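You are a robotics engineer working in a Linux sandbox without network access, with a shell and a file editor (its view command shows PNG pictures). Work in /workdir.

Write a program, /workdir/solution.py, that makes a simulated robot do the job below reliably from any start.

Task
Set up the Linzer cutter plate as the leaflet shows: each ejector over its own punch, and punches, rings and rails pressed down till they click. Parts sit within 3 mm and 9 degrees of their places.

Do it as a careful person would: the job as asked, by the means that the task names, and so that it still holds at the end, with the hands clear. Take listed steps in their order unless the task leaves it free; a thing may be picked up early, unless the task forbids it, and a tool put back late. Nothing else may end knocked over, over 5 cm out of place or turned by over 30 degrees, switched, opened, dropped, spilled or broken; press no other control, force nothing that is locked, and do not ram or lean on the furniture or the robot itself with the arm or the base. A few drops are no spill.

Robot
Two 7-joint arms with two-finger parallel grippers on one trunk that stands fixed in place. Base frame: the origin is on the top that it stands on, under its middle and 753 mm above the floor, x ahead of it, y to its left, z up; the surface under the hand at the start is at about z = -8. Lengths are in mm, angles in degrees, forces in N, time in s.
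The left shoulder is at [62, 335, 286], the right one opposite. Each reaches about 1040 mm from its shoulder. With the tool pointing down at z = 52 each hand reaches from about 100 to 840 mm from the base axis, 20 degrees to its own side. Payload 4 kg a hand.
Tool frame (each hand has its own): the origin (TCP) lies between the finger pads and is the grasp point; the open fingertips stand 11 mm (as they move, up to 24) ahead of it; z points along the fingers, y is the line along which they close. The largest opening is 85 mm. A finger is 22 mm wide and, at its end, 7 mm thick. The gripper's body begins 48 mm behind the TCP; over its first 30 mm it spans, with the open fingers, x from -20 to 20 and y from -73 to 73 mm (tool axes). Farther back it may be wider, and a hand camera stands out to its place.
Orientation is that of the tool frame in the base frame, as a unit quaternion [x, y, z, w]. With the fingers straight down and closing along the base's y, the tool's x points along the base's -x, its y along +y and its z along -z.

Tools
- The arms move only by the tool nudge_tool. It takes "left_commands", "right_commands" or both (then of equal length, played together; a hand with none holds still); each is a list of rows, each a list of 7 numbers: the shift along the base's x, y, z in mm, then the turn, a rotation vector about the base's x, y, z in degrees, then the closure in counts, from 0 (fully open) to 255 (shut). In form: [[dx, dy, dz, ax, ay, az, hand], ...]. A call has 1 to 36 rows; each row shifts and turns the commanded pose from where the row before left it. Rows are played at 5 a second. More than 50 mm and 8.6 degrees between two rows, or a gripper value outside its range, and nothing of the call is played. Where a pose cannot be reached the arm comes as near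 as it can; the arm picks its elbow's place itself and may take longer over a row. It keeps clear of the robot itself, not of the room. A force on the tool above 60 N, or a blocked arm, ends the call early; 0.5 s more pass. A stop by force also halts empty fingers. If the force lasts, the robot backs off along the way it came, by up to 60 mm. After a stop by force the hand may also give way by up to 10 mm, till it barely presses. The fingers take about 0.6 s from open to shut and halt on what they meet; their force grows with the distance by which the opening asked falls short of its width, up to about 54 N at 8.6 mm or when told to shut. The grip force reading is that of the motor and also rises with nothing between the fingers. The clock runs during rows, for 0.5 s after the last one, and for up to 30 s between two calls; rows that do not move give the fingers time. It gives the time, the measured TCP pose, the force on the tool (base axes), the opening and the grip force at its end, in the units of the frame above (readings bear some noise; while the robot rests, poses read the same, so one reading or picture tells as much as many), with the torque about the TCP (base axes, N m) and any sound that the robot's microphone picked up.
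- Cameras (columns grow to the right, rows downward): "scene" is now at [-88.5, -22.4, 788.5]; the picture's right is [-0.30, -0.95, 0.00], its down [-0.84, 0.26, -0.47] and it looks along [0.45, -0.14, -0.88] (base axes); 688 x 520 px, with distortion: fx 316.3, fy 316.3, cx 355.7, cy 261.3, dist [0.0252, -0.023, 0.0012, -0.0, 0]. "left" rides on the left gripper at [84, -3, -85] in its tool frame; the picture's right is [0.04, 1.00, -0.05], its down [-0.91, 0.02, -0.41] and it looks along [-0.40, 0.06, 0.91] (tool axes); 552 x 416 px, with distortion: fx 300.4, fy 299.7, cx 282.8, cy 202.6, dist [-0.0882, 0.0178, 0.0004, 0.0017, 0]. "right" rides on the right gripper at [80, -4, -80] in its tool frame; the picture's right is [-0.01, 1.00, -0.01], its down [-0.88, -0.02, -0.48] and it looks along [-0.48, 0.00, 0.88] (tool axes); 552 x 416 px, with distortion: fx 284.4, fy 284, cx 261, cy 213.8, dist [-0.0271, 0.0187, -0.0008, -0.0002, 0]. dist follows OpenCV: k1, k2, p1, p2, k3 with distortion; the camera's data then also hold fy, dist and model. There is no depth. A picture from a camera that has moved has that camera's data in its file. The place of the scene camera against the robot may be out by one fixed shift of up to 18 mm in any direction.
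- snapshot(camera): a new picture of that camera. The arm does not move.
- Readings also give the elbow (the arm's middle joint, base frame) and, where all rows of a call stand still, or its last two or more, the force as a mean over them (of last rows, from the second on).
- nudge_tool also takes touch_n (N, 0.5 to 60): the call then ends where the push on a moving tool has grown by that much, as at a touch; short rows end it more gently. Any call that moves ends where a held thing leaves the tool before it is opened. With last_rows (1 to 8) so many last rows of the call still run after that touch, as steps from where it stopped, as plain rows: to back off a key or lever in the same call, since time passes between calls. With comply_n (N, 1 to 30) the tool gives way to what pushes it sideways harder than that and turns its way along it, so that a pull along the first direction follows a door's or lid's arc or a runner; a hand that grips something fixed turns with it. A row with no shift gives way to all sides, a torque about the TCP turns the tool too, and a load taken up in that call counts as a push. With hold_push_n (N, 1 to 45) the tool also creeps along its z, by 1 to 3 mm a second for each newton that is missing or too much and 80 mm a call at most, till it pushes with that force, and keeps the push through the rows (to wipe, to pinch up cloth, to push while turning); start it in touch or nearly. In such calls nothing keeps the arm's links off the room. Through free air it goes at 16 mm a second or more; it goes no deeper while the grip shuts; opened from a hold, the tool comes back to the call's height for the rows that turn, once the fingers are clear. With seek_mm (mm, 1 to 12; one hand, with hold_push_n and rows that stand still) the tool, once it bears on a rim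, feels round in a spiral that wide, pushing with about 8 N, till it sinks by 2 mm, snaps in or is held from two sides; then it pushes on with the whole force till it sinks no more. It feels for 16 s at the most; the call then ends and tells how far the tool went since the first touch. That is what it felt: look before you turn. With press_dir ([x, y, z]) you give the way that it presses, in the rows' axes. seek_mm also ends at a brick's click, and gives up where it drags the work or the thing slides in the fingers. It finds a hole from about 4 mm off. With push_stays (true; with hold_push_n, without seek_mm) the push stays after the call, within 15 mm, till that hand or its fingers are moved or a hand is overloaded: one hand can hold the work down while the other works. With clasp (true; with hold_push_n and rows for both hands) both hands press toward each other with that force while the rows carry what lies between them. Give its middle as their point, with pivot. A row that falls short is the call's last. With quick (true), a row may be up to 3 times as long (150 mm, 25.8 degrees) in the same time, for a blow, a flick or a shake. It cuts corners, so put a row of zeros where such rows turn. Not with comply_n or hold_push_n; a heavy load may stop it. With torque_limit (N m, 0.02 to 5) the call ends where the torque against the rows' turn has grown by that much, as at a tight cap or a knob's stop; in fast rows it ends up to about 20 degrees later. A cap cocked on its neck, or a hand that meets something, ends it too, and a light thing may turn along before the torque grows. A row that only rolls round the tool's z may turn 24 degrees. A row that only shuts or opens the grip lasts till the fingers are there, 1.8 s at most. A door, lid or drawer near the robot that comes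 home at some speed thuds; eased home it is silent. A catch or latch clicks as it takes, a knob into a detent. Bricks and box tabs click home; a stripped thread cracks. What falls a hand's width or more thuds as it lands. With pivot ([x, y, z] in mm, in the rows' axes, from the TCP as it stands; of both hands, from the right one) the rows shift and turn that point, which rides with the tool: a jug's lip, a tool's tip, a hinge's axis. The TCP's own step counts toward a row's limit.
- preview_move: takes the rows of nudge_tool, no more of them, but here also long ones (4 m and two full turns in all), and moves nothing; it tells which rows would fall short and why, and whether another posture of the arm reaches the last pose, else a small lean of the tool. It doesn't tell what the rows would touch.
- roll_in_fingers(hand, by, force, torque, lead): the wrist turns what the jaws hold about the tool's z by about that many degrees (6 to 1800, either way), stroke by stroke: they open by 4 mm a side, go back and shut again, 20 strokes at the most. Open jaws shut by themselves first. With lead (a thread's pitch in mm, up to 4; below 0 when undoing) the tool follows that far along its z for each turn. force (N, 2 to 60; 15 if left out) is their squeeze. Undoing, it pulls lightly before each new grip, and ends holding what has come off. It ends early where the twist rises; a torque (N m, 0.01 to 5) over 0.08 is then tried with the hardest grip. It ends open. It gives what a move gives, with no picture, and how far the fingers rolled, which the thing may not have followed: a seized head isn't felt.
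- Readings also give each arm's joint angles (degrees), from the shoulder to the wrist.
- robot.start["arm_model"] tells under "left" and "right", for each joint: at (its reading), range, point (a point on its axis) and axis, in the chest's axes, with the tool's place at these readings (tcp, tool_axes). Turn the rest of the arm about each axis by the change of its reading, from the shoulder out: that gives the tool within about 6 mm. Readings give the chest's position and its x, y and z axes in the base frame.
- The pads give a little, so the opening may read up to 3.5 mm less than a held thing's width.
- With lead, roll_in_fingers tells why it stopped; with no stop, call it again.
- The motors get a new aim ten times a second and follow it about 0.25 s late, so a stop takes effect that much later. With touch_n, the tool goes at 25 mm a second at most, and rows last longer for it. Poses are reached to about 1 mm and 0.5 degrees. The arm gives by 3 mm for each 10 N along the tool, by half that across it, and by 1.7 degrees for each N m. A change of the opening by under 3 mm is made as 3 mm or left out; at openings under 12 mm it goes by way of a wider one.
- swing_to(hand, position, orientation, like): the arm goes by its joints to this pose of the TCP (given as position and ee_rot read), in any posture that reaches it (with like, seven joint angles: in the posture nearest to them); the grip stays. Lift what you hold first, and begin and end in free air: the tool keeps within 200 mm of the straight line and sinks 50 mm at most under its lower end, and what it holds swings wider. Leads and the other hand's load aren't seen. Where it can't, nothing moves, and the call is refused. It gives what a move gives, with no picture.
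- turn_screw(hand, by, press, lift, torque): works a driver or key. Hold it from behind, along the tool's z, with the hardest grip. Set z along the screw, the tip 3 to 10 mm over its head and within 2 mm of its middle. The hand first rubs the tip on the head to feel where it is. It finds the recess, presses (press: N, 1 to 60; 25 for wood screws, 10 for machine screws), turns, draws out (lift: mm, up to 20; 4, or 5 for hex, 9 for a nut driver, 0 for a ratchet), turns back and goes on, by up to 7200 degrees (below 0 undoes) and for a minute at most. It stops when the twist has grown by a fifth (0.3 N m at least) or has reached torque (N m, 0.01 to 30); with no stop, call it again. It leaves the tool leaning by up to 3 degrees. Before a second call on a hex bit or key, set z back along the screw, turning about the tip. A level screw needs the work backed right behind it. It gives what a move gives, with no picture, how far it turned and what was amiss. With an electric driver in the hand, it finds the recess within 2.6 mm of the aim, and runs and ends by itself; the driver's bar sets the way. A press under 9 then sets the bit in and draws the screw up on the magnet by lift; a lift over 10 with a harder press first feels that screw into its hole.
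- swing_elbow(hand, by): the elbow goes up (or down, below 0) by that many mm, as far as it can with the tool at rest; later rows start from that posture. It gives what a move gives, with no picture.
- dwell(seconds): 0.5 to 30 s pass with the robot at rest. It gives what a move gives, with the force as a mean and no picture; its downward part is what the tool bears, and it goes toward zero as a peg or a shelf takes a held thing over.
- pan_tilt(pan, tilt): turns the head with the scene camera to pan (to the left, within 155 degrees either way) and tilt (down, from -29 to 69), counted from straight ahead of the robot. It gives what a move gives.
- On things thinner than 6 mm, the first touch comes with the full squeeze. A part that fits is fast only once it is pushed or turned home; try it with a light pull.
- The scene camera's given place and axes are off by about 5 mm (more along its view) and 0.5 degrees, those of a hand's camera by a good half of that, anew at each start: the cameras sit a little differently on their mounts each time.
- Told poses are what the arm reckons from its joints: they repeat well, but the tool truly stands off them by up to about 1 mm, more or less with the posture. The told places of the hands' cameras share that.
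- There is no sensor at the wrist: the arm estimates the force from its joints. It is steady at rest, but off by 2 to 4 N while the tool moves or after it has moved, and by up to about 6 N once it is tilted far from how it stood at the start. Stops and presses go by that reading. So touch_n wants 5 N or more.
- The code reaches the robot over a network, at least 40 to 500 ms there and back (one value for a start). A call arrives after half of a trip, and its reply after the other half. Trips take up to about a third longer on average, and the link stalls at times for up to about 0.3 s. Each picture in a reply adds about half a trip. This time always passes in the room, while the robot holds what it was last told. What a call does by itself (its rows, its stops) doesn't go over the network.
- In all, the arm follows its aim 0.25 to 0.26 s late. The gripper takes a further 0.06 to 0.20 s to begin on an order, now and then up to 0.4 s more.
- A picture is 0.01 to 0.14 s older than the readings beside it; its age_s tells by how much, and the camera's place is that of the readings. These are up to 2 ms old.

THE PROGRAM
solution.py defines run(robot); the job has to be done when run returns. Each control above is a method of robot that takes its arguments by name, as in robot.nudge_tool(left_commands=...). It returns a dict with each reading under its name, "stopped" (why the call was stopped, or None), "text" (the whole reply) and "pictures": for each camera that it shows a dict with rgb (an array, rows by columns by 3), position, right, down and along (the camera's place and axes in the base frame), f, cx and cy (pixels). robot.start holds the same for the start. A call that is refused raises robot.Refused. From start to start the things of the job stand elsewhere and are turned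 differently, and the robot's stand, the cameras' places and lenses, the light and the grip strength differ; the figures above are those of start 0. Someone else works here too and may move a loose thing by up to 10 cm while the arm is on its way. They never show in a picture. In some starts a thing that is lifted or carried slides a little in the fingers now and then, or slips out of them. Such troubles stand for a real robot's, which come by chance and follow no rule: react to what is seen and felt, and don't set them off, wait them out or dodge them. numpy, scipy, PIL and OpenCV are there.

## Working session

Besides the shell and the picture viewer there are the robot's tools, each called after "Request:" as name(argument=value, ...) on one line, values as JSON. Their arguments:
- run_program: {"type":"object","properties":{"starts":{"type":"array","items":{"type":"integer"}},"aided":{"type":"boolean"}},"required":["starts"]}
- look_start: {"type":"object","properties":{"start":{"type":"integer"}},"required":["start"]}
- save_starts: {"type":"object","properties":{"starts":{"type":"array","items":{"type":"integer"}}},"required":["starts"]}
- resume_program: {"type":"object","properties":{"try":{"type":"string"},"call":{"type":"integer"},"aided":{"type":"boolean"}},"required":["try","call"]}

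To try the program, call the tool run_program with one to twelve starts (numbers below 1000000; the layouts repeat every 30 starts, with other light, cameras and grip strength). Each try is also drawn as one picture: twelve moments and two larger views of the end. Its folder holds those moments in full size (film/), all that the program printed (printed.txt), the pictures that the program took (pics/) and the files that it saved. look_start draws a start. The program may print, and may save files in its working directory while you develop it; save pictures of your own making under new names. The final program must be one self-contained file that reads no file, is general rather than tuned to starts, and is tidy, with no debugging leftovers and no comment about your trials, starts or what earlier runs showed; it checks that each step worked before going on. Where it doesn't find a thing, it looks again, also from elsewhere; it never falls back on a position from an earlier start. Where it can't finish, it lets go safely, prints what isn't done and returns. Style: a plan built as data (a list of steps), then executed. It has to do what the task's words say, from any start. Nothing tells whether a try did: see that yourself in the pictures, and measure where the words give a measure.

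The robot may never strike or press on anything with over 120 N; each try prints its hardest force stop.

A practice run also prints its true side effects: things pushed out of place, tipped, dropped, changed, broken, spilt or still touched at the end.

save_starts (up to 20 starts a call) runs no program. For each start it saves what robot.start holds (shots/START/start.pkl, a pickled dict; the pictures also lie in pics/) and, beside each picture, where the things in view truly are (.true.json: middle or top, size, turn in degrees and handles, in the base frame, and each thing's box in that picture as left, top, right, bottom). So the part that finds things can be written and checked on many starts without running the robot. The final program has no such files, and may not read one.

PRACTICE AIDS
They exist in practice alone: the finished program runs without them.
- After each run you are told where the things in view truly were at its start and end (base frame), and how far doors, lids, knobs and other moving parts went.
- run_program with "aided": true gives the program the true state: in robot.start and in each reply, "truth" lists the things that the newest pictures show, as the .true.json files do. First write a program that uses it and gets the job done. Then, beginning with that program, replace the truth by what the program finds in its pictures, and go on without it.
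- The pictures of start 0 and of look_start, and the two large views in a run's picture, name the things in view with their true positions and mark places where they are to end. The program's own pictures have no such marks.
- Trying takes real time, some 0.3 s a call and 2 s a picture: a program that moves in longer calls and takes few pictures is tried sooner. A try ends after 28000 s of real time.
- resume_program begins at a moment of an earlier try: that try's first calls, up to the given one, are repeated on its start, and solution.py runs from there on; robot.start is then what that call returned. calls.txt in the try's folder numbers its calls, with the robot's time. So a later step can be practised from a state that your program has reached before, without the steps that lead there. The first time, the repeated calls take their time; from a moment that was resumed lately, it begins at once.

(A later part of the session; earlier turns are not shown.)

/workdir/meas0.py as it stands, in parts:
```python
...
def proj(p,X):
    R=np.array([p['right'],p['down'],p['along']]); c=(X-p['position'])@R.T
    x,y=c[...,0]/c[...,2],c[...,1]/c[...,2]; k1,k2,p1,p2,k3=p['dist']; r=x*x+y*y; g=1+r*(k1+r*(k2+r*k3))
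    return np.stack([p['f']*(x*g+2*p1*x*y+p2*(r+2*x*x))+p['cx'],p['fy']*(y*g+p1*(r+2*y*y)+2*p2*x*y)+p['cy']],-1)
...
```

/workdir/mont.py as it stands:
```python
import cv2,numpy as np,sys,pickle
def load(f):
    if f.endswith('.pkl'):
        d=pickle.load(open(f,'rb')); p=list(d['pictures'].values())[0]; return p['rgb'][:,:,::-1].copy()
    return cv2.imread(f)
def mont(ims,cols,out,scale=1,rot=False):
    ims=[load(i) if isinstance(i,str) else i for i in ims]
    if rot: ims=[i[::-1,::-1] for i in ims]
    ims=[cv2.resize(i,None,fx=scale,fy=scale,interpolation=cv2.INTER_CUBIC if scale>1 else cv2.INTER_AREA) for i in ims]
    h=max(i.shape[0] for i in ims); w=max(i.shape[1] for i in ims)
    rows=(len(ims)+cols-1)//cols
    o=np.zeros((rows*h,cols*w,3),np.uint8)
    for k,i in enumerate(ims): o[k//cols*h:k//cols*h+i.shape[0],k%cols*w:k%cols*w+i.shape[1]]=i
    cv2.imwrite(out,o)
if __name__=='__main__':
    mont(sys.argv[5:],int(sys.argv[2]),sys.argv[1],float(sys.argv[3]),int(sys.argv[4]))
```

View /workdir/v/a.png

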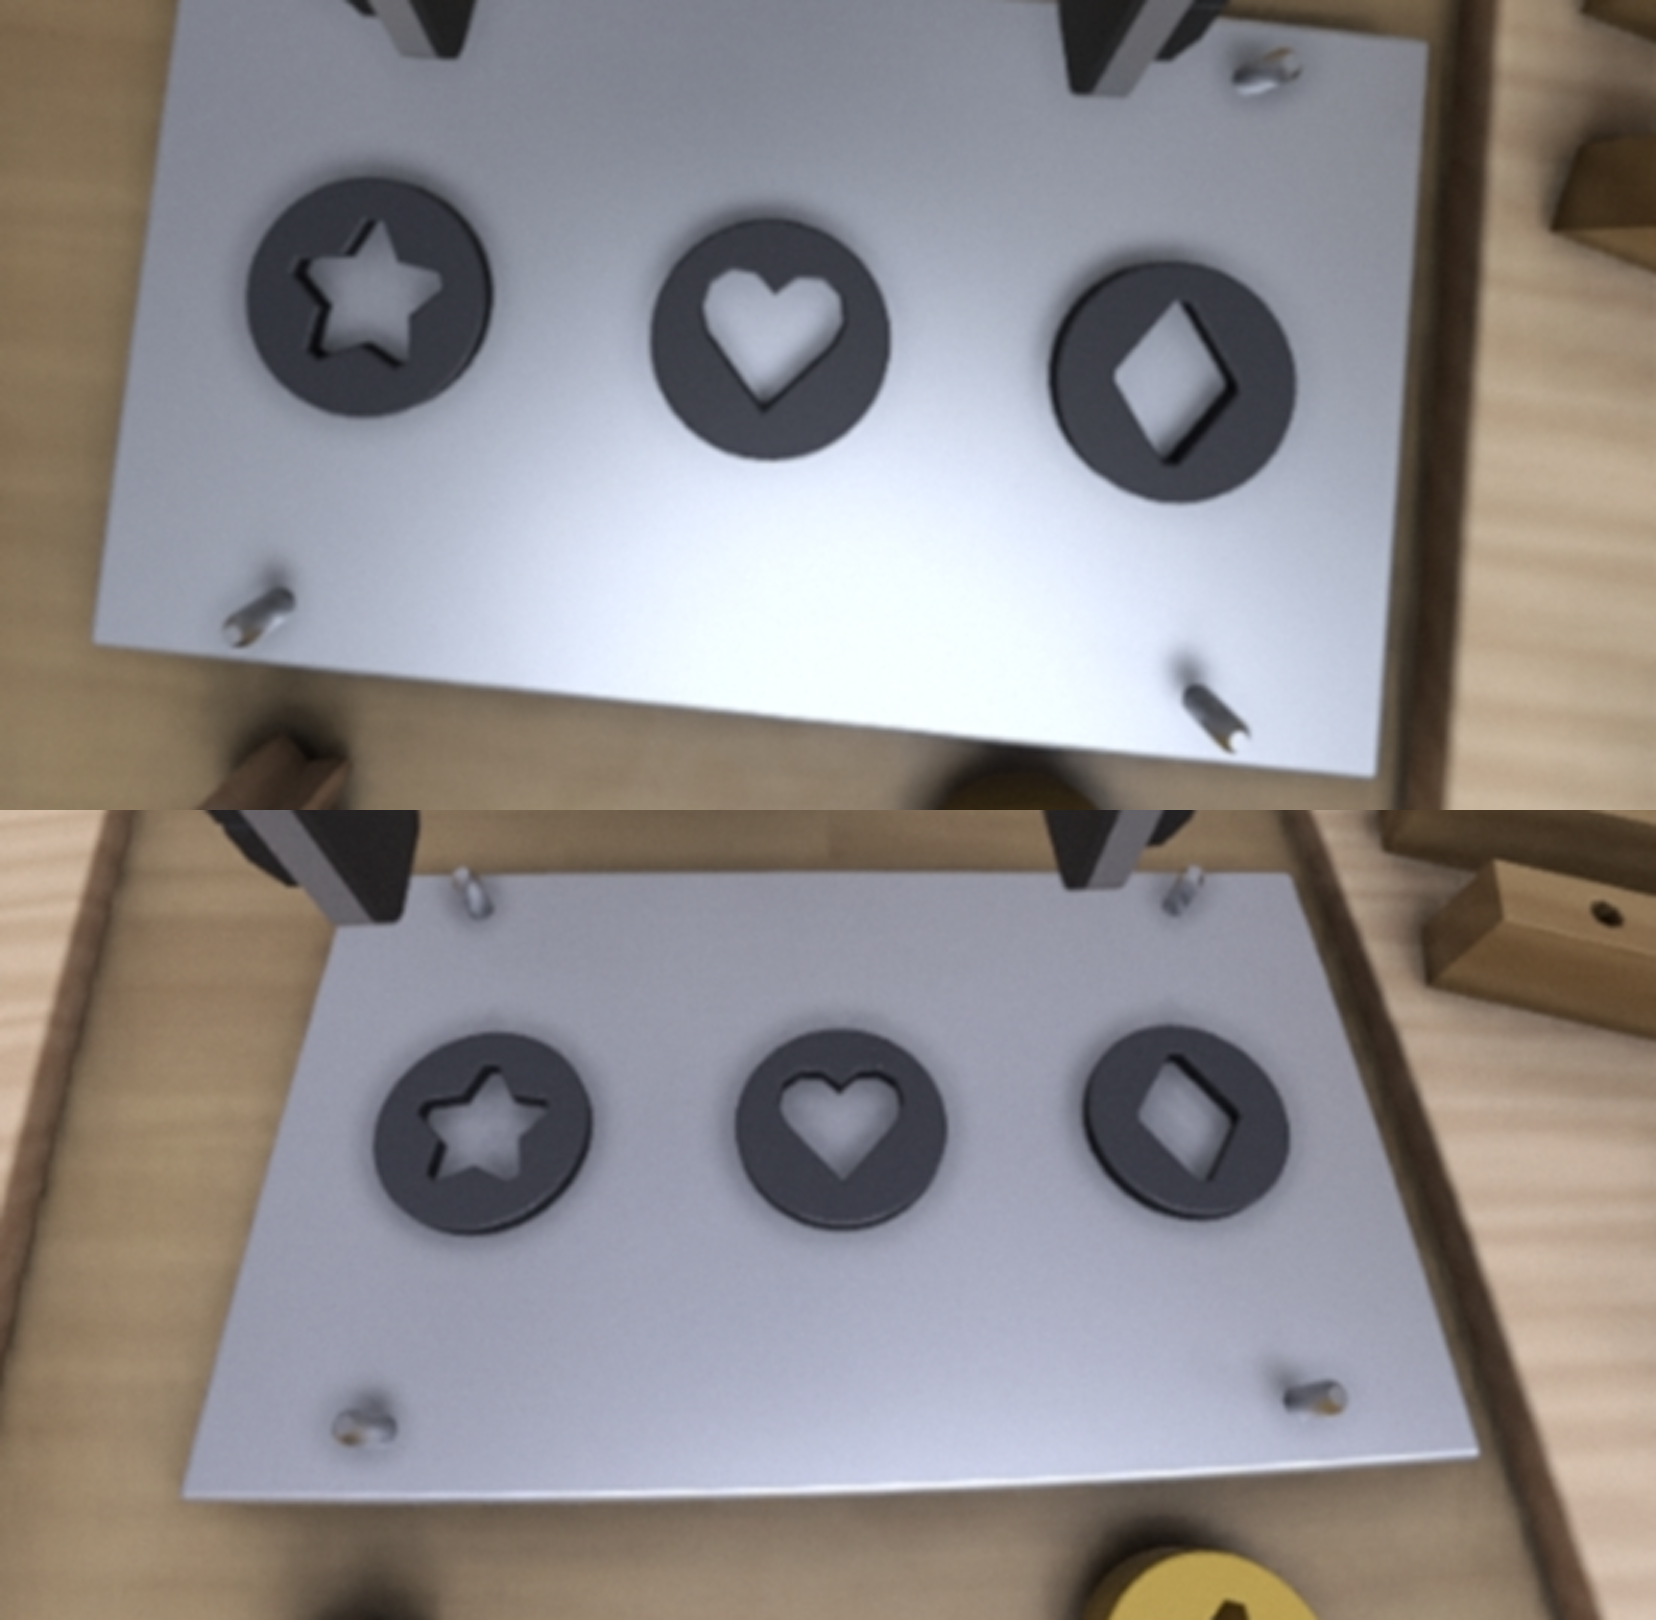

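View /workdir/v/b.png

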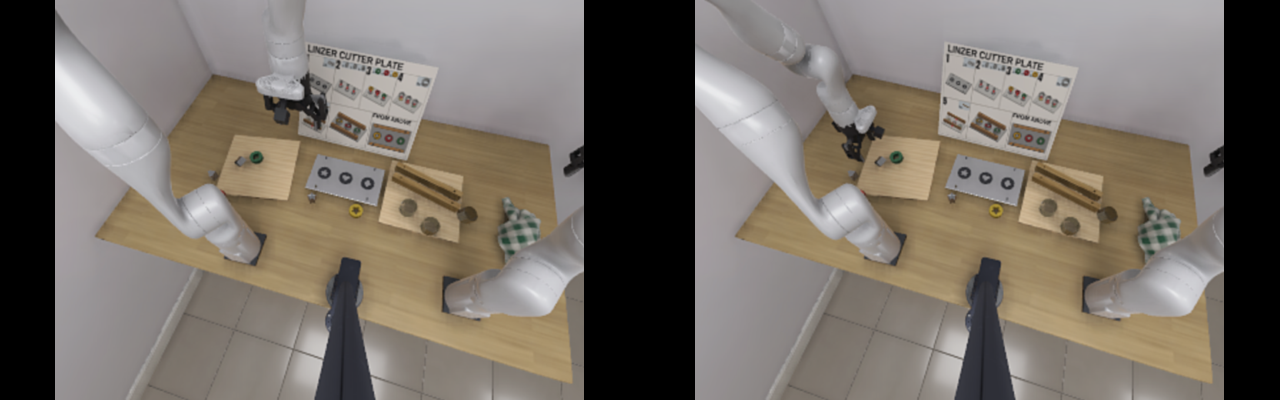

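```bash
cd /workdir; cat > src/a_geo.py <<'E'
"""Sets up the Linzer cutter plate: punches, ejectors, fluted rings and roller rails.

Every part is a prism. Its pose is found by matching its edges to the hand cameras' pictures,
first where it lies, then between the fingers, and at last on the plate.
Lengths are in mm. A pose is a 4 x 4 matrix; a part's origin is the middle of its underside.
"""
import cv2
import numpy as np
from scipy.spatial.transform import Rotation

# --------------------------------------------------------------------------- geometry

X, Y, Z = np.eye(3)
DOWN = np.diag([-1.0, 1.0, -1.0])


def norm(v):
    return np.linalg.norm(v, axis=-1)


def unit(v):
    v = np.asarray(v, float)
    return v / np.maximum(norm(v), 1e-9)[..., None]


def turn(vector):
    """Rotation matrices from rotation vectors in degrees."""
    vector = np.asarray(vector, float)
    flat = Rotation.from_rotvec(np.radians(vector).reshape(-1, 3)).as_matrix()
    return flat.reshape(vector.shape[:-1] + (3, 3))


def turn_vector(matrix):
    return Rotation.from_matrix(matrix).as_rotvec(degrees=True)


def angle_between(a, b):
    return np.degrees(np.arccos(np.clip(np.sum(unit(a) * unit(b), axis=-1), -1, 1)))


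def turn_onto(a, b):
    """The least rotation that takes direction a to direction b."""
    axis = np.cross(a, b)
    if norm(axis) < 1e-9:
        axis = np.cross(a, [0.6, 0.8, 0.1])
    return turn(unit(axis) * angle_between(a, b))


def pose(position=(0, 0, 0), rotation=np.eye(3)):
    matrix = np.eye(4)
    matrix[:3, :3], matrix[:3, 3] = rotation, position
    return matrix


def inverse(p):
    return pose(-p[:3, :3].T @ p[:3, 3], p[:3, :3].T)


def apply(p, points):
    return np.asarray(points) @ p[:3, :3].T + p[:3, 3]


def shifted(p, shift):
    return pose(p[:3, 3] + shift, p[:3, :3])


def turned(p, rotation, about):
    return pose(about + rotation @ (p[:3, 3] - about), rotation @ p[:3, :3])


def heading(v):
    return np.degrees(np.arctan2(v[1], v[0]))


def polar(radius, degrees):
    a = np.radians(degrees)
    return np.stack([radius * np.cos(a), radius * np.sin(a)], axis=-1)


def grid(*axes):
    return np.stack(np.meshgrid(*axes, indexing="ij"), axis=-1).reshape(-1, len(axes)).astype(float)


E
cat > src/b_shape.py <<'E'
# --------------------------------------------------------------------------- shapes

def circle(radius, corners=32):
    return polar(radius, np.arange(corners) * 360 / corners)


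def rectangle(length, width):
    return np.array([[1, 1], [-1, 1], [-1, -1], [1, -1]]) * [length / 2, width / 2]


def side_normals(outline):
    along = unit(np.roll(outline, -1, 0) - outline)
    return np.c_[along[:, 1], -along[:, 0]]


def widened(outline, by):
    """The outline moved outward; sharp points are cut off."""
    after = side_normals(outline)
    corners = []
    for point, a, b in zip(outline, np.roll(after, 1, 0), after):
        if by > 0 and a @ b < -0.1 and a[0] * b[1] > a[1] * b[0]:
            mid = unit(a + b)
            corners += [point + by * (n + mid) / (1 + n @ mid) for n in (a, b)]
        else:
            corners.append(point + by * (a + b) / (1 + a @ b))
    return np.array(corners)


class Shape:
    """A body made of upright walls. A wall is (outline, low, high, is_hole, stands_on_floor)."""

    def __init__(self, walls, spacing=2.0):
        self.walls = walls
        edges, sides, skin = [], [], []
        for index, (outline, low, high, hole, floored) in enumerate(walls):
            normals = np.c_[side_normals(outline) * (-1 if hole else 1), np.zeros(len(outline))]
            for i, (a, b) in enumerate(zip(outline, np.roll(outline, -1, 0))):
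                n, before, along = normals[i], normals[i - 1], unit(np.r_[b - a, 0])
                sides.append(np.r_[a, b - a, low, high])
                count = int(np.ceil(norm(b - a) / spacing))
                step = norm(b - a) / count
                for xy in a + np.outer(np.arange(count) + 0.5, b - a) / count:
                    edges.append(np.r_[xy, high, along, n, Z, step, CONVEX, index])
                    edges.append(np.r_[xy, low, along, n, Z if floored else -Z, step,
                                       CONCAVE if floored else CONVEX, index])
                kind = SMOOTH if n @ before > 0.62 else CONCAVE if before @ along > 0 else CONVEX
                count = int(np.ceil((high - low) / spacing))
                step = (high - low) / count
                for z in low + step * (np.arange(count) + 0.5):
                    edges.append(np.r_[a, z, Z, n, before, step, kind, index])
                if not hole:
                    for t, z in grid(np.arange(0, 1, 4 / norm(b - a)),
                                     np.linspace(low, high, int((high - low) / 5) + 2)):
                        skin.append(np.r_[a + t * (b - a), z])
        edges = np.array(edges)
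        self.points, self.along, self.face_a, self.face_b = np.split(edges[:, :12], 4, axis=1)
        self.length, self.kind, self.wall = edges[:, 12:].T
        self.sides = np.array(sides, np.float32)
        self.outline, _, self.height = walls[0][:3]
        low, high = self.outline.min(0), self.outline.max(0)
        contour = self.outline.astype(np.float32)
        caps = [p for p in grid(np.arange(low[0], high[0], 5), np.arange(low[1], high[1], 5), [0, self.height])
                if cv2.pointPolygonTest(contour, (p[0], p[1]), False) > 0]
        self.skin = np.array(skin + caps)
        self.corners = np.array([np.r_[p, z] for p in self.outline for z in (0, self.height)])
        self.middle = Z * self.height / 2
        self.radius = norm(self.corners - self.middle).max()

    def visible(self, eye):
        """Indices of the edge points that show from the eye, given in the body's own frame."""
        rays = eye - self.points
        a, b = (rays * self.face_a).sum(1) > 0, (rays * self.face_b).sum(1) > 0
        index = np.flatnonzero(np.where(self.kind == CONVEX, a | b, np.where(self.kind == CONCAVE, a & b, a ^ b)))
        px, py, pz = self.points[index].astype(np.float32).T[..., None]
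        rx, ry, rz = unit(rays[index]).astype(np.float32).T[..., None]
        ax, ay, ex, ey, low, high = self.sides.T
        cross = rx * ey - ry * ex + np.float32(1e-9)
        reach = ((ax - px) * ey - (ay - py) * ex) / cross
        share = ((ax - px) * ry - (ay - py) * rx) / cross
        z = pz + reach * rz
        hidden = (reach > 0.2) & (share >= 0) & (share <= 1) & (z > low) & (z < high)
        return index[~hidden.any(1)]


E
sed -i 's/^def circle/CONVEX, CONCAVE, SMOOTH = range(3)\n\n\ndef circle/' src/b_shape.py
cat > src/d_view.py <<'E'
# --------------------------------------------------------------------------- pictures

def fingertip(gap):
    """How far the fingertips stand ahead of the TCP at this opening."""
    return np.sqrt(57.5 ** 2 - (gap / 2 - 5.6) ** 2) - 33.0


def finger_boxes(gap):
    """The fingers and their links as boxes (low corner, high corner) in the tool frame."""
    tip, half = fingertip(gap), gap / 2
    boxes = np.array([[[-11, half, tip - 15], [11, half + 7.5, tip]],
                      [[-11, half, tip - 38], [11, half + 15, tip - 15]],
                      [[-14, half, tip - 44], [14, half + 24, tip - 38]],
                      [[-20, half, tip - 62], [20, half + 32, tip - 44]],
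                      [[-20, 0, -95], [20, 58 + 0.4 * half, tip - 59]]])
    return np.concatenate([boxes, np.sort(boxes * [1, -1, 1], axis=1)])


def lookup(image, pixels):
    pixels = np.asarray(pixels, np.float32)
    table = pixels.reshape(len(pixels), -1, 2)
    values = cv2.remap(image, table, None, cv2.INTER_LINEAR, borderMode=cv2.BORDER_CONSTANT)
    return values.reshape(pixels.shape[:-1] + image.shape[2:])


class View:
    """One picture with its camera. `mount` is the shared correction of that camera's told pose."""

    def __init__(self, picture, mount, tool=None, gap=85.0):
        self.rgb = np.asarray(picture["rgb"])
        axes = np.array([picture["right"], picture["down"], picture["along"]]).T
        self.told = pose(picture["position"], Rotation.from_matrix(axes).as_matrix())
        self.mount, self.tool, self.gap = mount, tool, gap
        self.focal = np.array([picture["f"], picture.get("fy", picture["f"])])
        self.centre = np.array([picture["cx"], picture["cy"]])
        self.distortion = picture.get("dist", np.zeros(5))
        self.size = np.array(self.rgb.shape[1::-1])
        logs = np.log(self.rgb.astype(np.float32) + 25)
        self.colour = logs @ np.float32([[0.3, 0.6, 0.1], [0.9, -0.9, 0], [0.4, 0.4, -0.8]]).T
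        sharp = cv2.GaussianBlur(self.colour, (0, 0), 0.6) - cv2.GaussianBlur(self.colour, (0, 0), 4)
        self.slope = [cv2.Scharr(sharp, -1, 1, 0) / 32, cv2.Scharr(sharp, -1, 0, 1) / 32]
        self.grain = max(0.003, float(np.median(norm(np.dstack(self.slope)))))
        self.free = np.zeros(self.rgb.shape[:2], np.uint8)
        self.free[3:-3, 3:-3] = 1
        if tool is not None:
            for box in finger_boxes(gap):
                self.blank(apply(self.pose @ inverse(self.told) @ tool if False else tool, grid(*box.T)), 3)

    @property
    def pose(self):
        return self.told @ self.mount

    @property
    def eye(self):
        return self.pose[:3, 3]

    def project(self, points):
        camera = self.pose
        local = (points - camera[:3, 3]) @ camera[:3, :3]
        depth = np.maximum(local[..., 2], 1.0)
        x, y = local[..., 0] / depth, local[..., 1] / depth
        k1, k2, p1, p2, k3 = self.distortion
        r = np.minimum(x * x + y * y, 2.2)
        gain = 1 + r * (k1 + r * (k2 + r * k3)) + 2 * np.clip(p1 * y + p2 * x, -0.02, 0.02)
        return np.stack([x * gain + p2 * r, y * gain + p1 * r], axis=-1) * self.focal + self.centre

    def blank(self, points, margin, mask=None):
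        """Rules out the part of the picture that these points' hull covers."""
        mask = self.free if mask is None else mask
        hull = cv2.convexHull(np.clip(self.project(points), -9000, 9000).round().astype(np.int32))
        cv2.fillConvexPoly(mask, hull, 0)
        cv2.polylines(mask, [hull], True, 0, 2 * margin + 1)

    def shows(self, pixels):
        column, row = np.moveaxis(np.clip(pixels.round(), 0, self.size - 1).astype(int), -1, 0)
        return self.free[row, column] > 0

    def edges(self, shape, at):
        """The shape's edge points in this picture: indices, pixels, normals, lengths in pixels."""
        index = shape.visible(apply(inverse(at), self.eye))
        pixels = self.project(apply(at, shape.points[index]))
        along = (self.project(apply(at, shape.points[index] + 0.1 * shape.along[index])) - pixels) * 10
        normals = unit(along[:, ::-1] * [1, -1])
        return index, pixels, normals, norm(along) * shape.length[index]

    def contrast(self, pixels, normals, offsets):
        """How strongly the picture changes across each edge point, at offsets along its normal."""
        where = pixels[:, None] + normals[:, None] * offsets[:, None]
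        gx, gy = (lookup(slope, where) for slope in self.slope)
        nx, ny = normals.astype(np.float32).T[..., None, None]
        across, along = ((gx * nx + gy * ny) ** 2).sum(-1), ((gy * nx - gx * ny) ** 2).sum(-1)
        return np.sqrt(np.maximum(across - 2 * along, 0)) / self.grain


def belief(contrast):
    return contrast ** 2 / (contrast ** 2 + 6.0)


def nearest_edges(view, pixels, normals, reach):
    """Offset to the likeliest picture edge along each normal, and the belief in it."""
    offsets = np.arange(-np.ceil(reach) - 0.5, np.ceil(reach) + 1, 0.5)
    profile = view.contrast(pixels, normals, offsets)
    left, mid, right = profile[:, :-2], profile[:, 1:-1], profile[:, 2:]
    merit = np.sqrt(mid) * belief(mid) * (mid >= left) * (mid > right) * np.exp(-(offsets[1:-1] / reach) ** 2)
    best = np.arange(len(pixels)), merit.argmax(1)
    bend = np.minimum(left[best] + right[best] - 2 * mid[best], -1e-6)
    offset = offsets[1:-1][best[1]] + np.clip(0.25 * (left[best] - right[best]) / bend, -0.25, 0.25)
    return offset, belief(mid[best]) * (merit[best] > 0)


def adjust(shape, views, place, spreads, reaches):
    """Fits parameters so that the shape's edges lie on the pictures' edges.

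    place(parameters, view) gives the shape's pose (which may stretch it) as that view has it.
    `spreads` are the parameters' expected errors, `reaches` the search widths in pixels, one a round.
    """
    spreads = np.asarray(spreads, float)
    values = np.zeros(len(spreads))
    for reach in reaches:
        rows, misses, weights = [], [], []
        for view in views:
            at = place(values, view)
            index, pixels, normals, lengths = view.edges(shape, at)
            keep = view.shows(pixels)
            if not keep.any():
                continue
            points, pixels, normals = shape.points[index[keep]], pixels[keep], normals[keep]
            miss, trust = nearest_edges(view, pixels, normals, reach)
            moved = np.array([apply(place(values + step, view), points) for step in 0.01 * np.eye(len(values))])
            rows.append(((view.project(moved) - pixels) * normals).sum(-1).T * 100)
            misses.append(miss)
            weights.append(trust * np.minimum(lengths[keep], 6) / 6)
        if not rows:
            break
        rows, misses, weights = np.vstack(rows), np.concatenate(misses), np.concatenate(weights)
        step = np.zeros(len(values))
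        for _ in range(3):
            w = weights / (1 + ((misses - rows @ step) / (0.35 * reach)) ** 2)
            step = np.linalg.solve((rows.T * w) @ rows + np.diag(spreads ** -2),
                                   rows.T @ (w * misses) - values / spreads ** 2)
        values = values + step
    return values


E
cat > dev.py <<'E'
import pickle,glob,sys,time
for _f in sorted(glob.glob('/workdir/src/*.py')): exec(compile(open(_f).read(),_f,'exec'))
from mont import mont
np.set_printoptions(precision=2,suppress=True,linewidth=170)
def draw(view,items,centre=None,half=60,scale=4):
    im=view.rgb[:,:,::-1].copy(); im[view.free==0]=im[view.free==0]//2+np.uint8([40,0,0])
    o=np.zeros(2)
    if centre is not None:
        o=view.project(np.array(centre,float)).round()-half
        im=cv2.warpAffine(im,np.c_[np.eye(2),-o],(2*half,2*half))
    im=cv2.resize(im,None,fx=scale,fy=scale,interpolation=cv2.INTER_CUBIC)
    for k,(sh,at) in enumerate(items):
        i,px,n,l=view.edges(sh,at)
        for p in ((px-o+.5)*scale-.5).round().astype(int):
            if abs(p).max()<1e4: cv2.circle(im,(int(p[0]),int(p[1])),1 if scale>2 else 0,[(0,255,0),(255,0,255),(0,255,255),(255,255,0)][k%4],-1)
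    return im
def qpose(p,q): return pose(p,Rotation.from_quat(q).as_matrix())
E
cat > meas1.py <<'E'
from dev import *
D=pickle.load(open('runs/004_start22/views.pkl','rb'))
M={'left':np.eye(4),'right':np.eye(4)}
def mk(tag): 
    out=[]
    for v in D['views']:
        if v['tag']==tag:
            w=View(v['pic'],M[v['hand']],qpose(v['pos'],v['rot']),v['gap']); w.hand=v['hand']; out.append(w)
    return out
def star(R,r): return polar(np.tile([R,r],5),90+36*np.arange(10))
def diamond(a,b): return np.array([[a,0],[0,b],[-a,0],[0,-b]])
def heart(a,dy=0,n=5):
    h=a/2**.5; lobe=np.array([h/2,h/2])+polar(a/2,np.linspace(-45,135,n+1)[:-1])
    o=np.vstack([[[0,-h]],lobe,[[0,h]],(lobe*[-1,1])[::-1]]); return o+[0,dy]
def plate(p):
    W=[(rectangle(p['L'],p['W']),0,p['t'],False,False)]
    for x,o in zip([-1,0,1],[star(p['sR'],p['sr']),heart(p['ha'],p['hy']),diamond(p['da'],p['db'])]):
        c=[x*p['pitch'],0]
        W+=[(circle(p['R'],48)+c,p['t'],p['t']+p['h'],False,True),(widened(o,p['c'])+c,p['t'],p['t']+p['h'],True,True)]
    for c in rectangle(2*p['px'],2*p['py']): W.append((circle(p['pr'],12)+c,p['t'],p['t']+12,False,True))
    return Shape(W)
P=dict(L=259,W=151,t=12,pitch=75,R=23,h=5,sR=14.7,sr=7.3,ha=15.8,hy=-1.2,da=11.5,db=15.5,c=.7,px=95,py=62,pr=3)
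if __name__=='__main__':
    V=mk('cutter plate'); sh=plate(P); at=pose([377,75,-10],turn(Z*-93))
    def place(x,v):
        k=7 if v.hand=='left' else 13
        m=pose(x[k:k+3],turn(x[k+3:k+6]))
        return v.pose@inverse(m)@inverse(v.pose)@shifted(at,x[:3])@pose(rotation=turn(Z*x[3])*(1+x[4:7]/100))
    x=adjust(sh,V,place,[5,5,5,2,2,2,10]+[3,3,3,.4,.4,.4]*2,[10,8,8,6,6,4,4,3,3,2,2,2]); print(x)
    for h,k in [('left',7),('right',13)]: M[h][:]=pose(x[k:k+3],turn(x[k+3:k+6]))
    at=shifted(at,x[:3])@pose(rotation=turn(Z*x[3])*(1+x[4:7]/100))
    pickle.dump((M,at),open('m22.pkl','wb'))
    V=mk('cutter plate')
    cv2.imwrite('v/a.png',np.vstack([draw(V[k],[(sh,at)],scale=3)[::-1,::-1][330:1150] for k in (6,9)]))
E
time python3 meas1.py
```

```text
[ -0.11   0.18 -12.79   0.14   0.18  -0.12 122.77  -1.82   1.84  -4.17   0.09   0.11   0.06   0.    -1.64   0.86   0.13   0.24   0.18]
real	0m2.262s
user	0m3.016s
sys	0m0.394s
```

View /workdir/v/a.png

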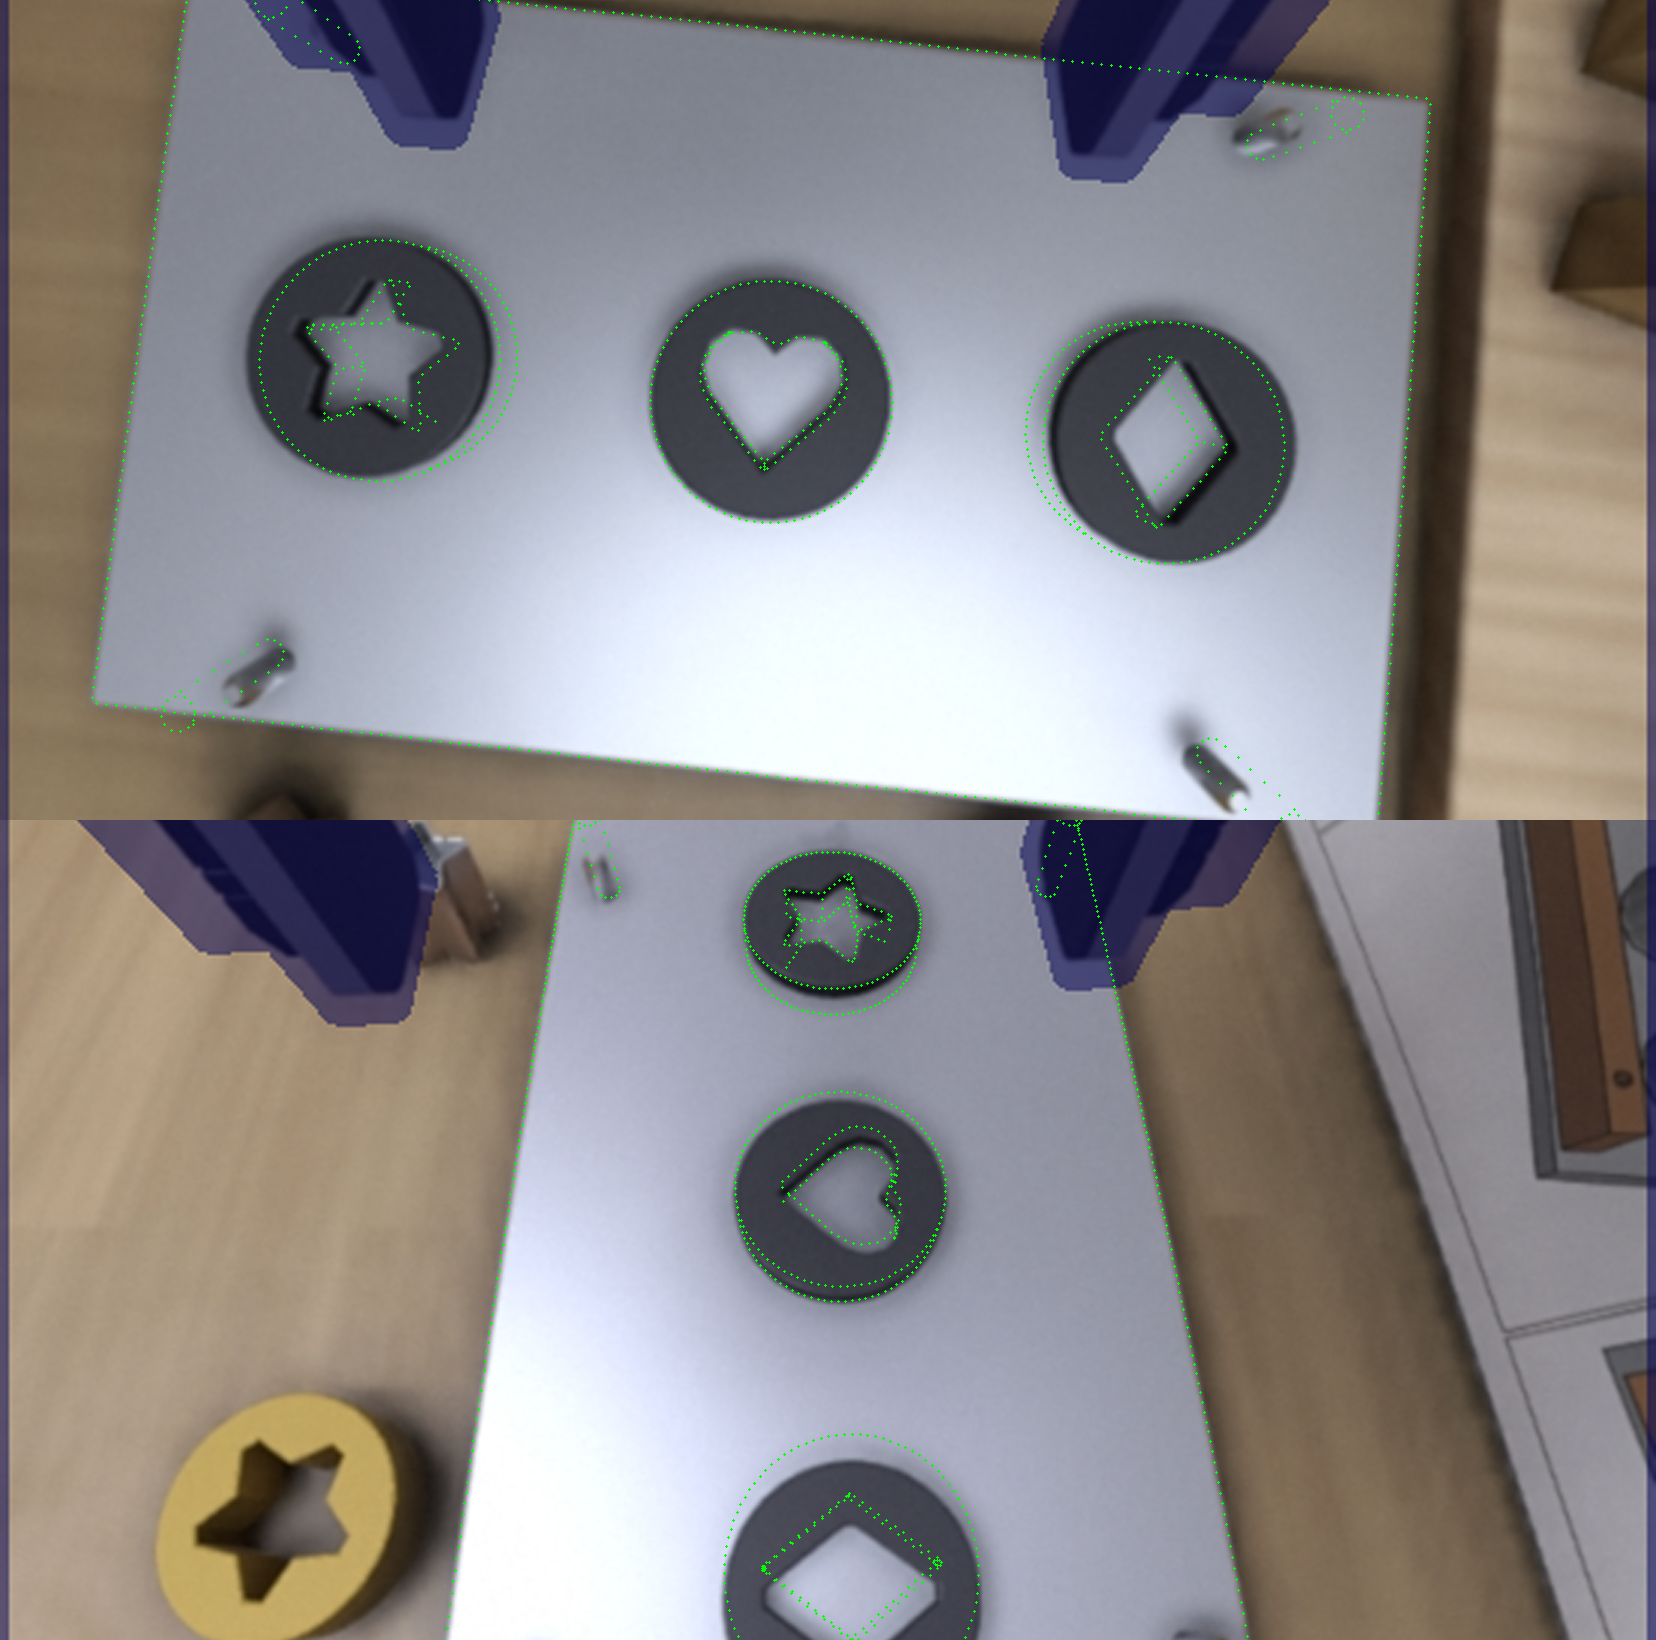

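```bash
cd /workdir; cat > meas2.py <<'E'
from meas1 import *
def fitshape(build,P,free,V,at,reaches,mounts=False,spread=3,posefree=(3,3,3,.01,.01,2)):
    P=dict(P); at=at.copy()
    for reach in reaches:
        sh=build(P); dP=[]
        for k in free:
            for e in (1e-5,-1e-5):
                s2=build({**P,k:P[k]+e})
                if len(s2.points)==len(sh.points): break
            dP.append((s2.points-sh.points)/e)
        R=[];Ms=[];W=[]
        for v in V:
            i,px,n,l=v.edges(sh,at); k=v.shows(px); i,px,n,l=i[k],px[k],n[k],l[k]
            m,t=nearest_edges(v,px,n,reach); pts=sh.points[i]
            mv=[apply(at,pts+.01*d[i]) for d in dP]+[apply(at@pose(e[:3],turn(e[3:])),pts) for e in .01*np.eye(6)]
            if mounts:
                for h in ['left','right']:
                    mv+=[apply(v.pose@inverse(pose(e[:3],turn(e[3:])))@inverse(v.pose)@at,pts) for e in .01*np.eye(6)*(h==v.hand)]
            R.append(((v.project(np.array(mv))-px)*n).sum(-1).T*100);Ms.append(m);W.append(t*np.minimum(l,6)/6)
        R=np.vstack(R);Ms=np.concatenate(Ms);W=np.concatenate(W)
        sp=np.array([spread]*len(free)+list(posefree)+[3,3,3,.3,.3,.3]*2*mounts); st=np.zeros(len(sp))
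        for _ in range(3):
            w=W/(1+((Ms-R@st)/(.35*reach))**2); st=np.linalg.solve((R.T*w)@R+np.diag(sp**-2.),R.T@(w*Ms))
        for k,d in zip(free,st): P[k]+=d
        e=st[len(free):]; at=at@pose(e[:3],turn(e[3:6]))
        if mounts:
            for h,k in [('left',6),('right',12)]: M[h][:]=M[h]@pose(e[k:k+3],turn(e[k+3:k+6]))
    print('rms',np.sqrt((w*Ms**2).sum()/w.sum()).round(2),at[:3,3],turn_vector(at[:3,:3]))
    return P,at
def show(P,s=1): print({k:round(float(v/s),2) for k,v in P.items()})
def ortho(v,at,z,w,h,res,c=(0,0)):
    a,b=np.meshgrid(np.arange(-w,w,res),np.arange(h,-h,-res))
    m=v.project(apply(at,np.stack([a+c[0],b+c[1],0*a+z],-1))).astype(np.float32)
    return cv2.remap(v.rgb[:,:,::-1],m[...,0],m[...,1],cv2.INTER_CUBIC)
if __name__=='__main__':
    V=mk('cutter plate'); P.update(pitch=78,t=13,py=63.5)
    P,at=fitshape(plate,P,[],V,pose([377,75,-10],turn(Z*-93)),[10,8,6,4,4],True)
    P,at=fitshape(plate,P,[k for k in P if k not in('c',)],V,at,[4,3,3,2,2,1.5,1.5,1.5,1.5],True); show(P); show(P,P['L']/240)
    for h in M: print(M[h][:3,3],turn_vector(M[h][:3,:3]))
    pickle.dump((M,at,P),open('m22.pkl','wb'))
    ims=[np.median([ortho(v,at,P['t']+P['h'],20,20,.1,(x*P['pitch'],0)) for v in V],0).astype(np.uint8) for x in (-1,0,1)]
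    V=mk('cutter plate')
    cv2.imwrite('v/a.png',np.vstack([np.hstack(ims),draw(V[6],[(plate(P),at)],scale=3)[::-1,::-1][400:1150,200:1400]]))
E
time python3 meas2.py
```

```text
rms 0.92 [376.82  75.16  -9.22] [  0.03   0.01 -92.81]Traceback (most recent call last):
  File "/workdir/meas2.py", line 38, in <module>
    P,at=fitshape(plate,P,[k for k in P if k not in('c',)],V,at,[4,3,3,2,2,1.5,1.5,1.5,1.5],True); show(P); show(P,P['L']/240)
         ~~~~~~~~^^^^^^^^^^^^^^^^^^^^^^^^^^^^^^^^^^^^^^^^^^^^^^^^^^^^^^^^^^^^^^^^^^^^^^^^^^^^^^^^
  File "/workdir/meas2.py", line 10, in fitshape
    dP.append((s2.points-sh.points)/e)
               ~~~~~~~~~^~~~~~~~~~
ValueError: operands could not be broadcast together with shapes (2532,3) (2484,3) 

real	0m2.260s
user	0m2.896s
sys	0m0.191s
```

View /workdir/v/a.png

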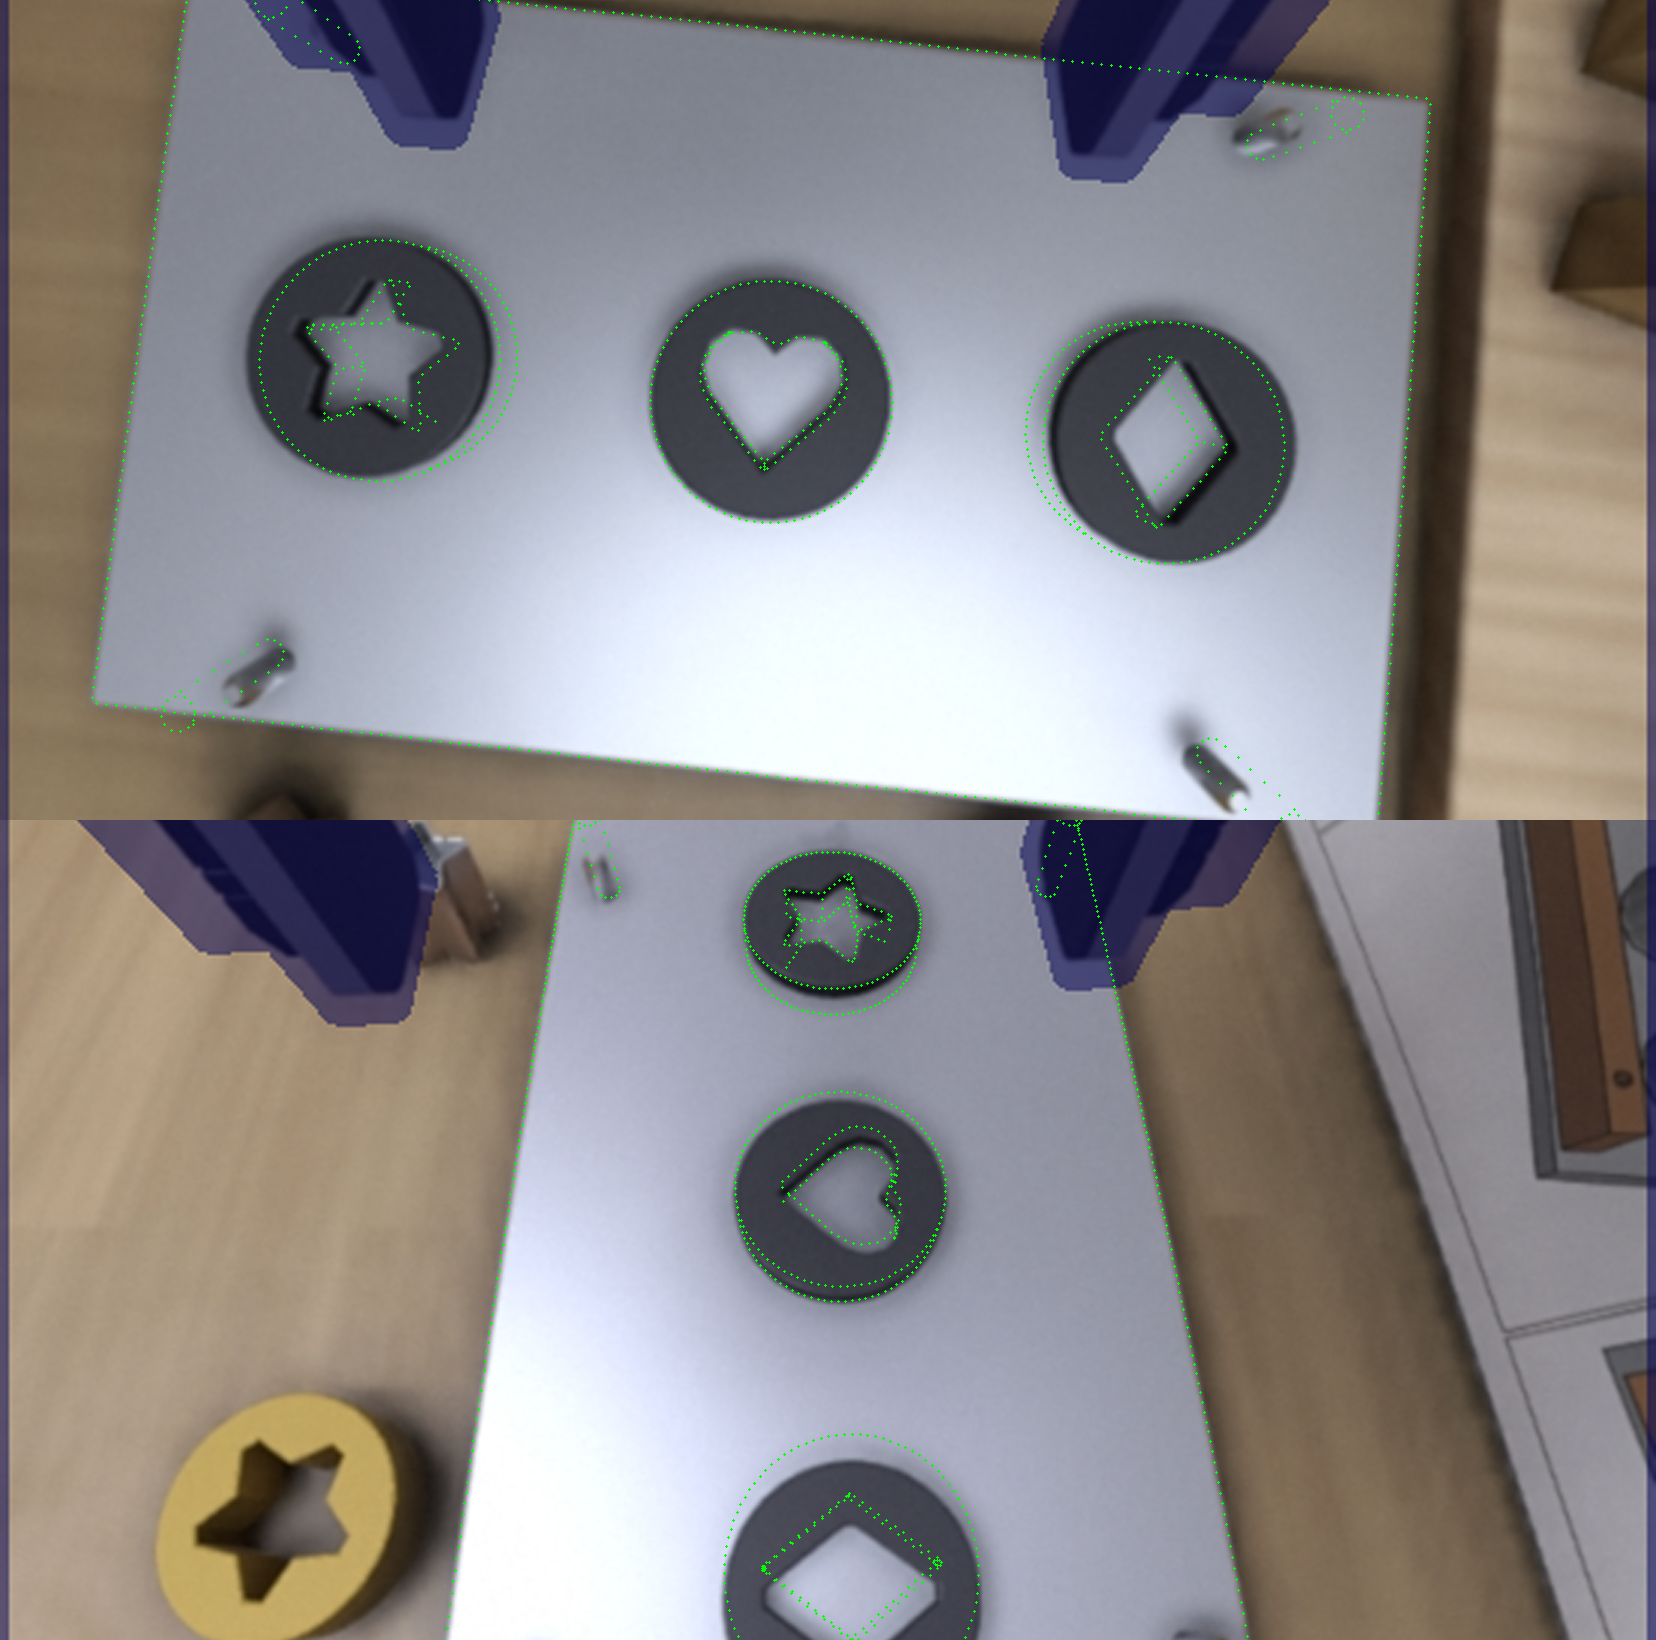

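```bash
cd /workdir; sed -i "s/p\['t'\]+12,/p['t']+11.5,/" meas1.py; time python3 meas2.py
```

```text
rms 0.92 [376.82  75.16  -9.22] [  0.03   0.01 -92.8 ]
rms 0.36 [376.73  75.18 -10.04] [  0.03  -0.03 -92.94]
{'L': 257.99, 'W': 150.19, 't': 14.92, 'pitch': 80.17, 'R': 23.59, 'h': 5.03, 'sR': 16.4, 'sr': 8.53, 'ha': 15.91, 'hy': -0.96, 'da': 12.02, 'db': 16.95, 'c': 0.7, 'px': 93.04, 'py': 63.79, 'pr': 2.82}
{'L': 240.0, 'W': 139.72, 't': 13.88, 'pitch': 74.58, 'R': 21.94, 'h': 4.68, 'sR': 15.26, 'sr': 7.93, 'ha': 14.8, 'hy': -0.89, 'da': 11.18, 'db': 15.77, 'c': 0.65, 'px': 86.55, 'py': 59.35, 'pr': 2.62}
[-1.93  1.28 -4.29] [-0.02  0.12  0.15]
[ 0.2  -2.3   0.76] [-0.02  0.18  0.23]
real	0m8.970s
user	0m10.274s
sys	0m0.420s
```

```bash
cd /workdir; cat > meas3.py <<'E'
from meas2 import *
M2,at,P=pickle.load(open('m22.pkl','rb'))
for h in M: M[h][:]=M2[h]
V=mk('cutter plate')
ims=[np.median([ortho(v,at,P['t']+P['h'],20,20,.1,(x*P['pitch'],0)) for v in V],0).astype(np.uint8) for x in (-1,0,1)]
for n in ['star ejector','diamond ejector','star punch','heart punch']:
    t=D['truth'][n][0]; a=pose(t['centre'],turn(Z*t['yaw'])); V=mk(n+'0')
    ims.append(np.median([ortho(v,a,t['size'][2]/2,20,20,.1) for v in V],0).astype(np.uint8))
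for k in (0,2):
    t=D['truth']['fluted ring'][k]; a=pose(t['centre'],turn(Z*t['yaw'])); V=mk(f'fluted ring{k}')
    ims.append(ortho(V[0],a,t['size'][2]/2,32,32,.16))
mont(ims,3,'v/a.png',1)
E
python3 meas3.py
```

```text
(no output)
```

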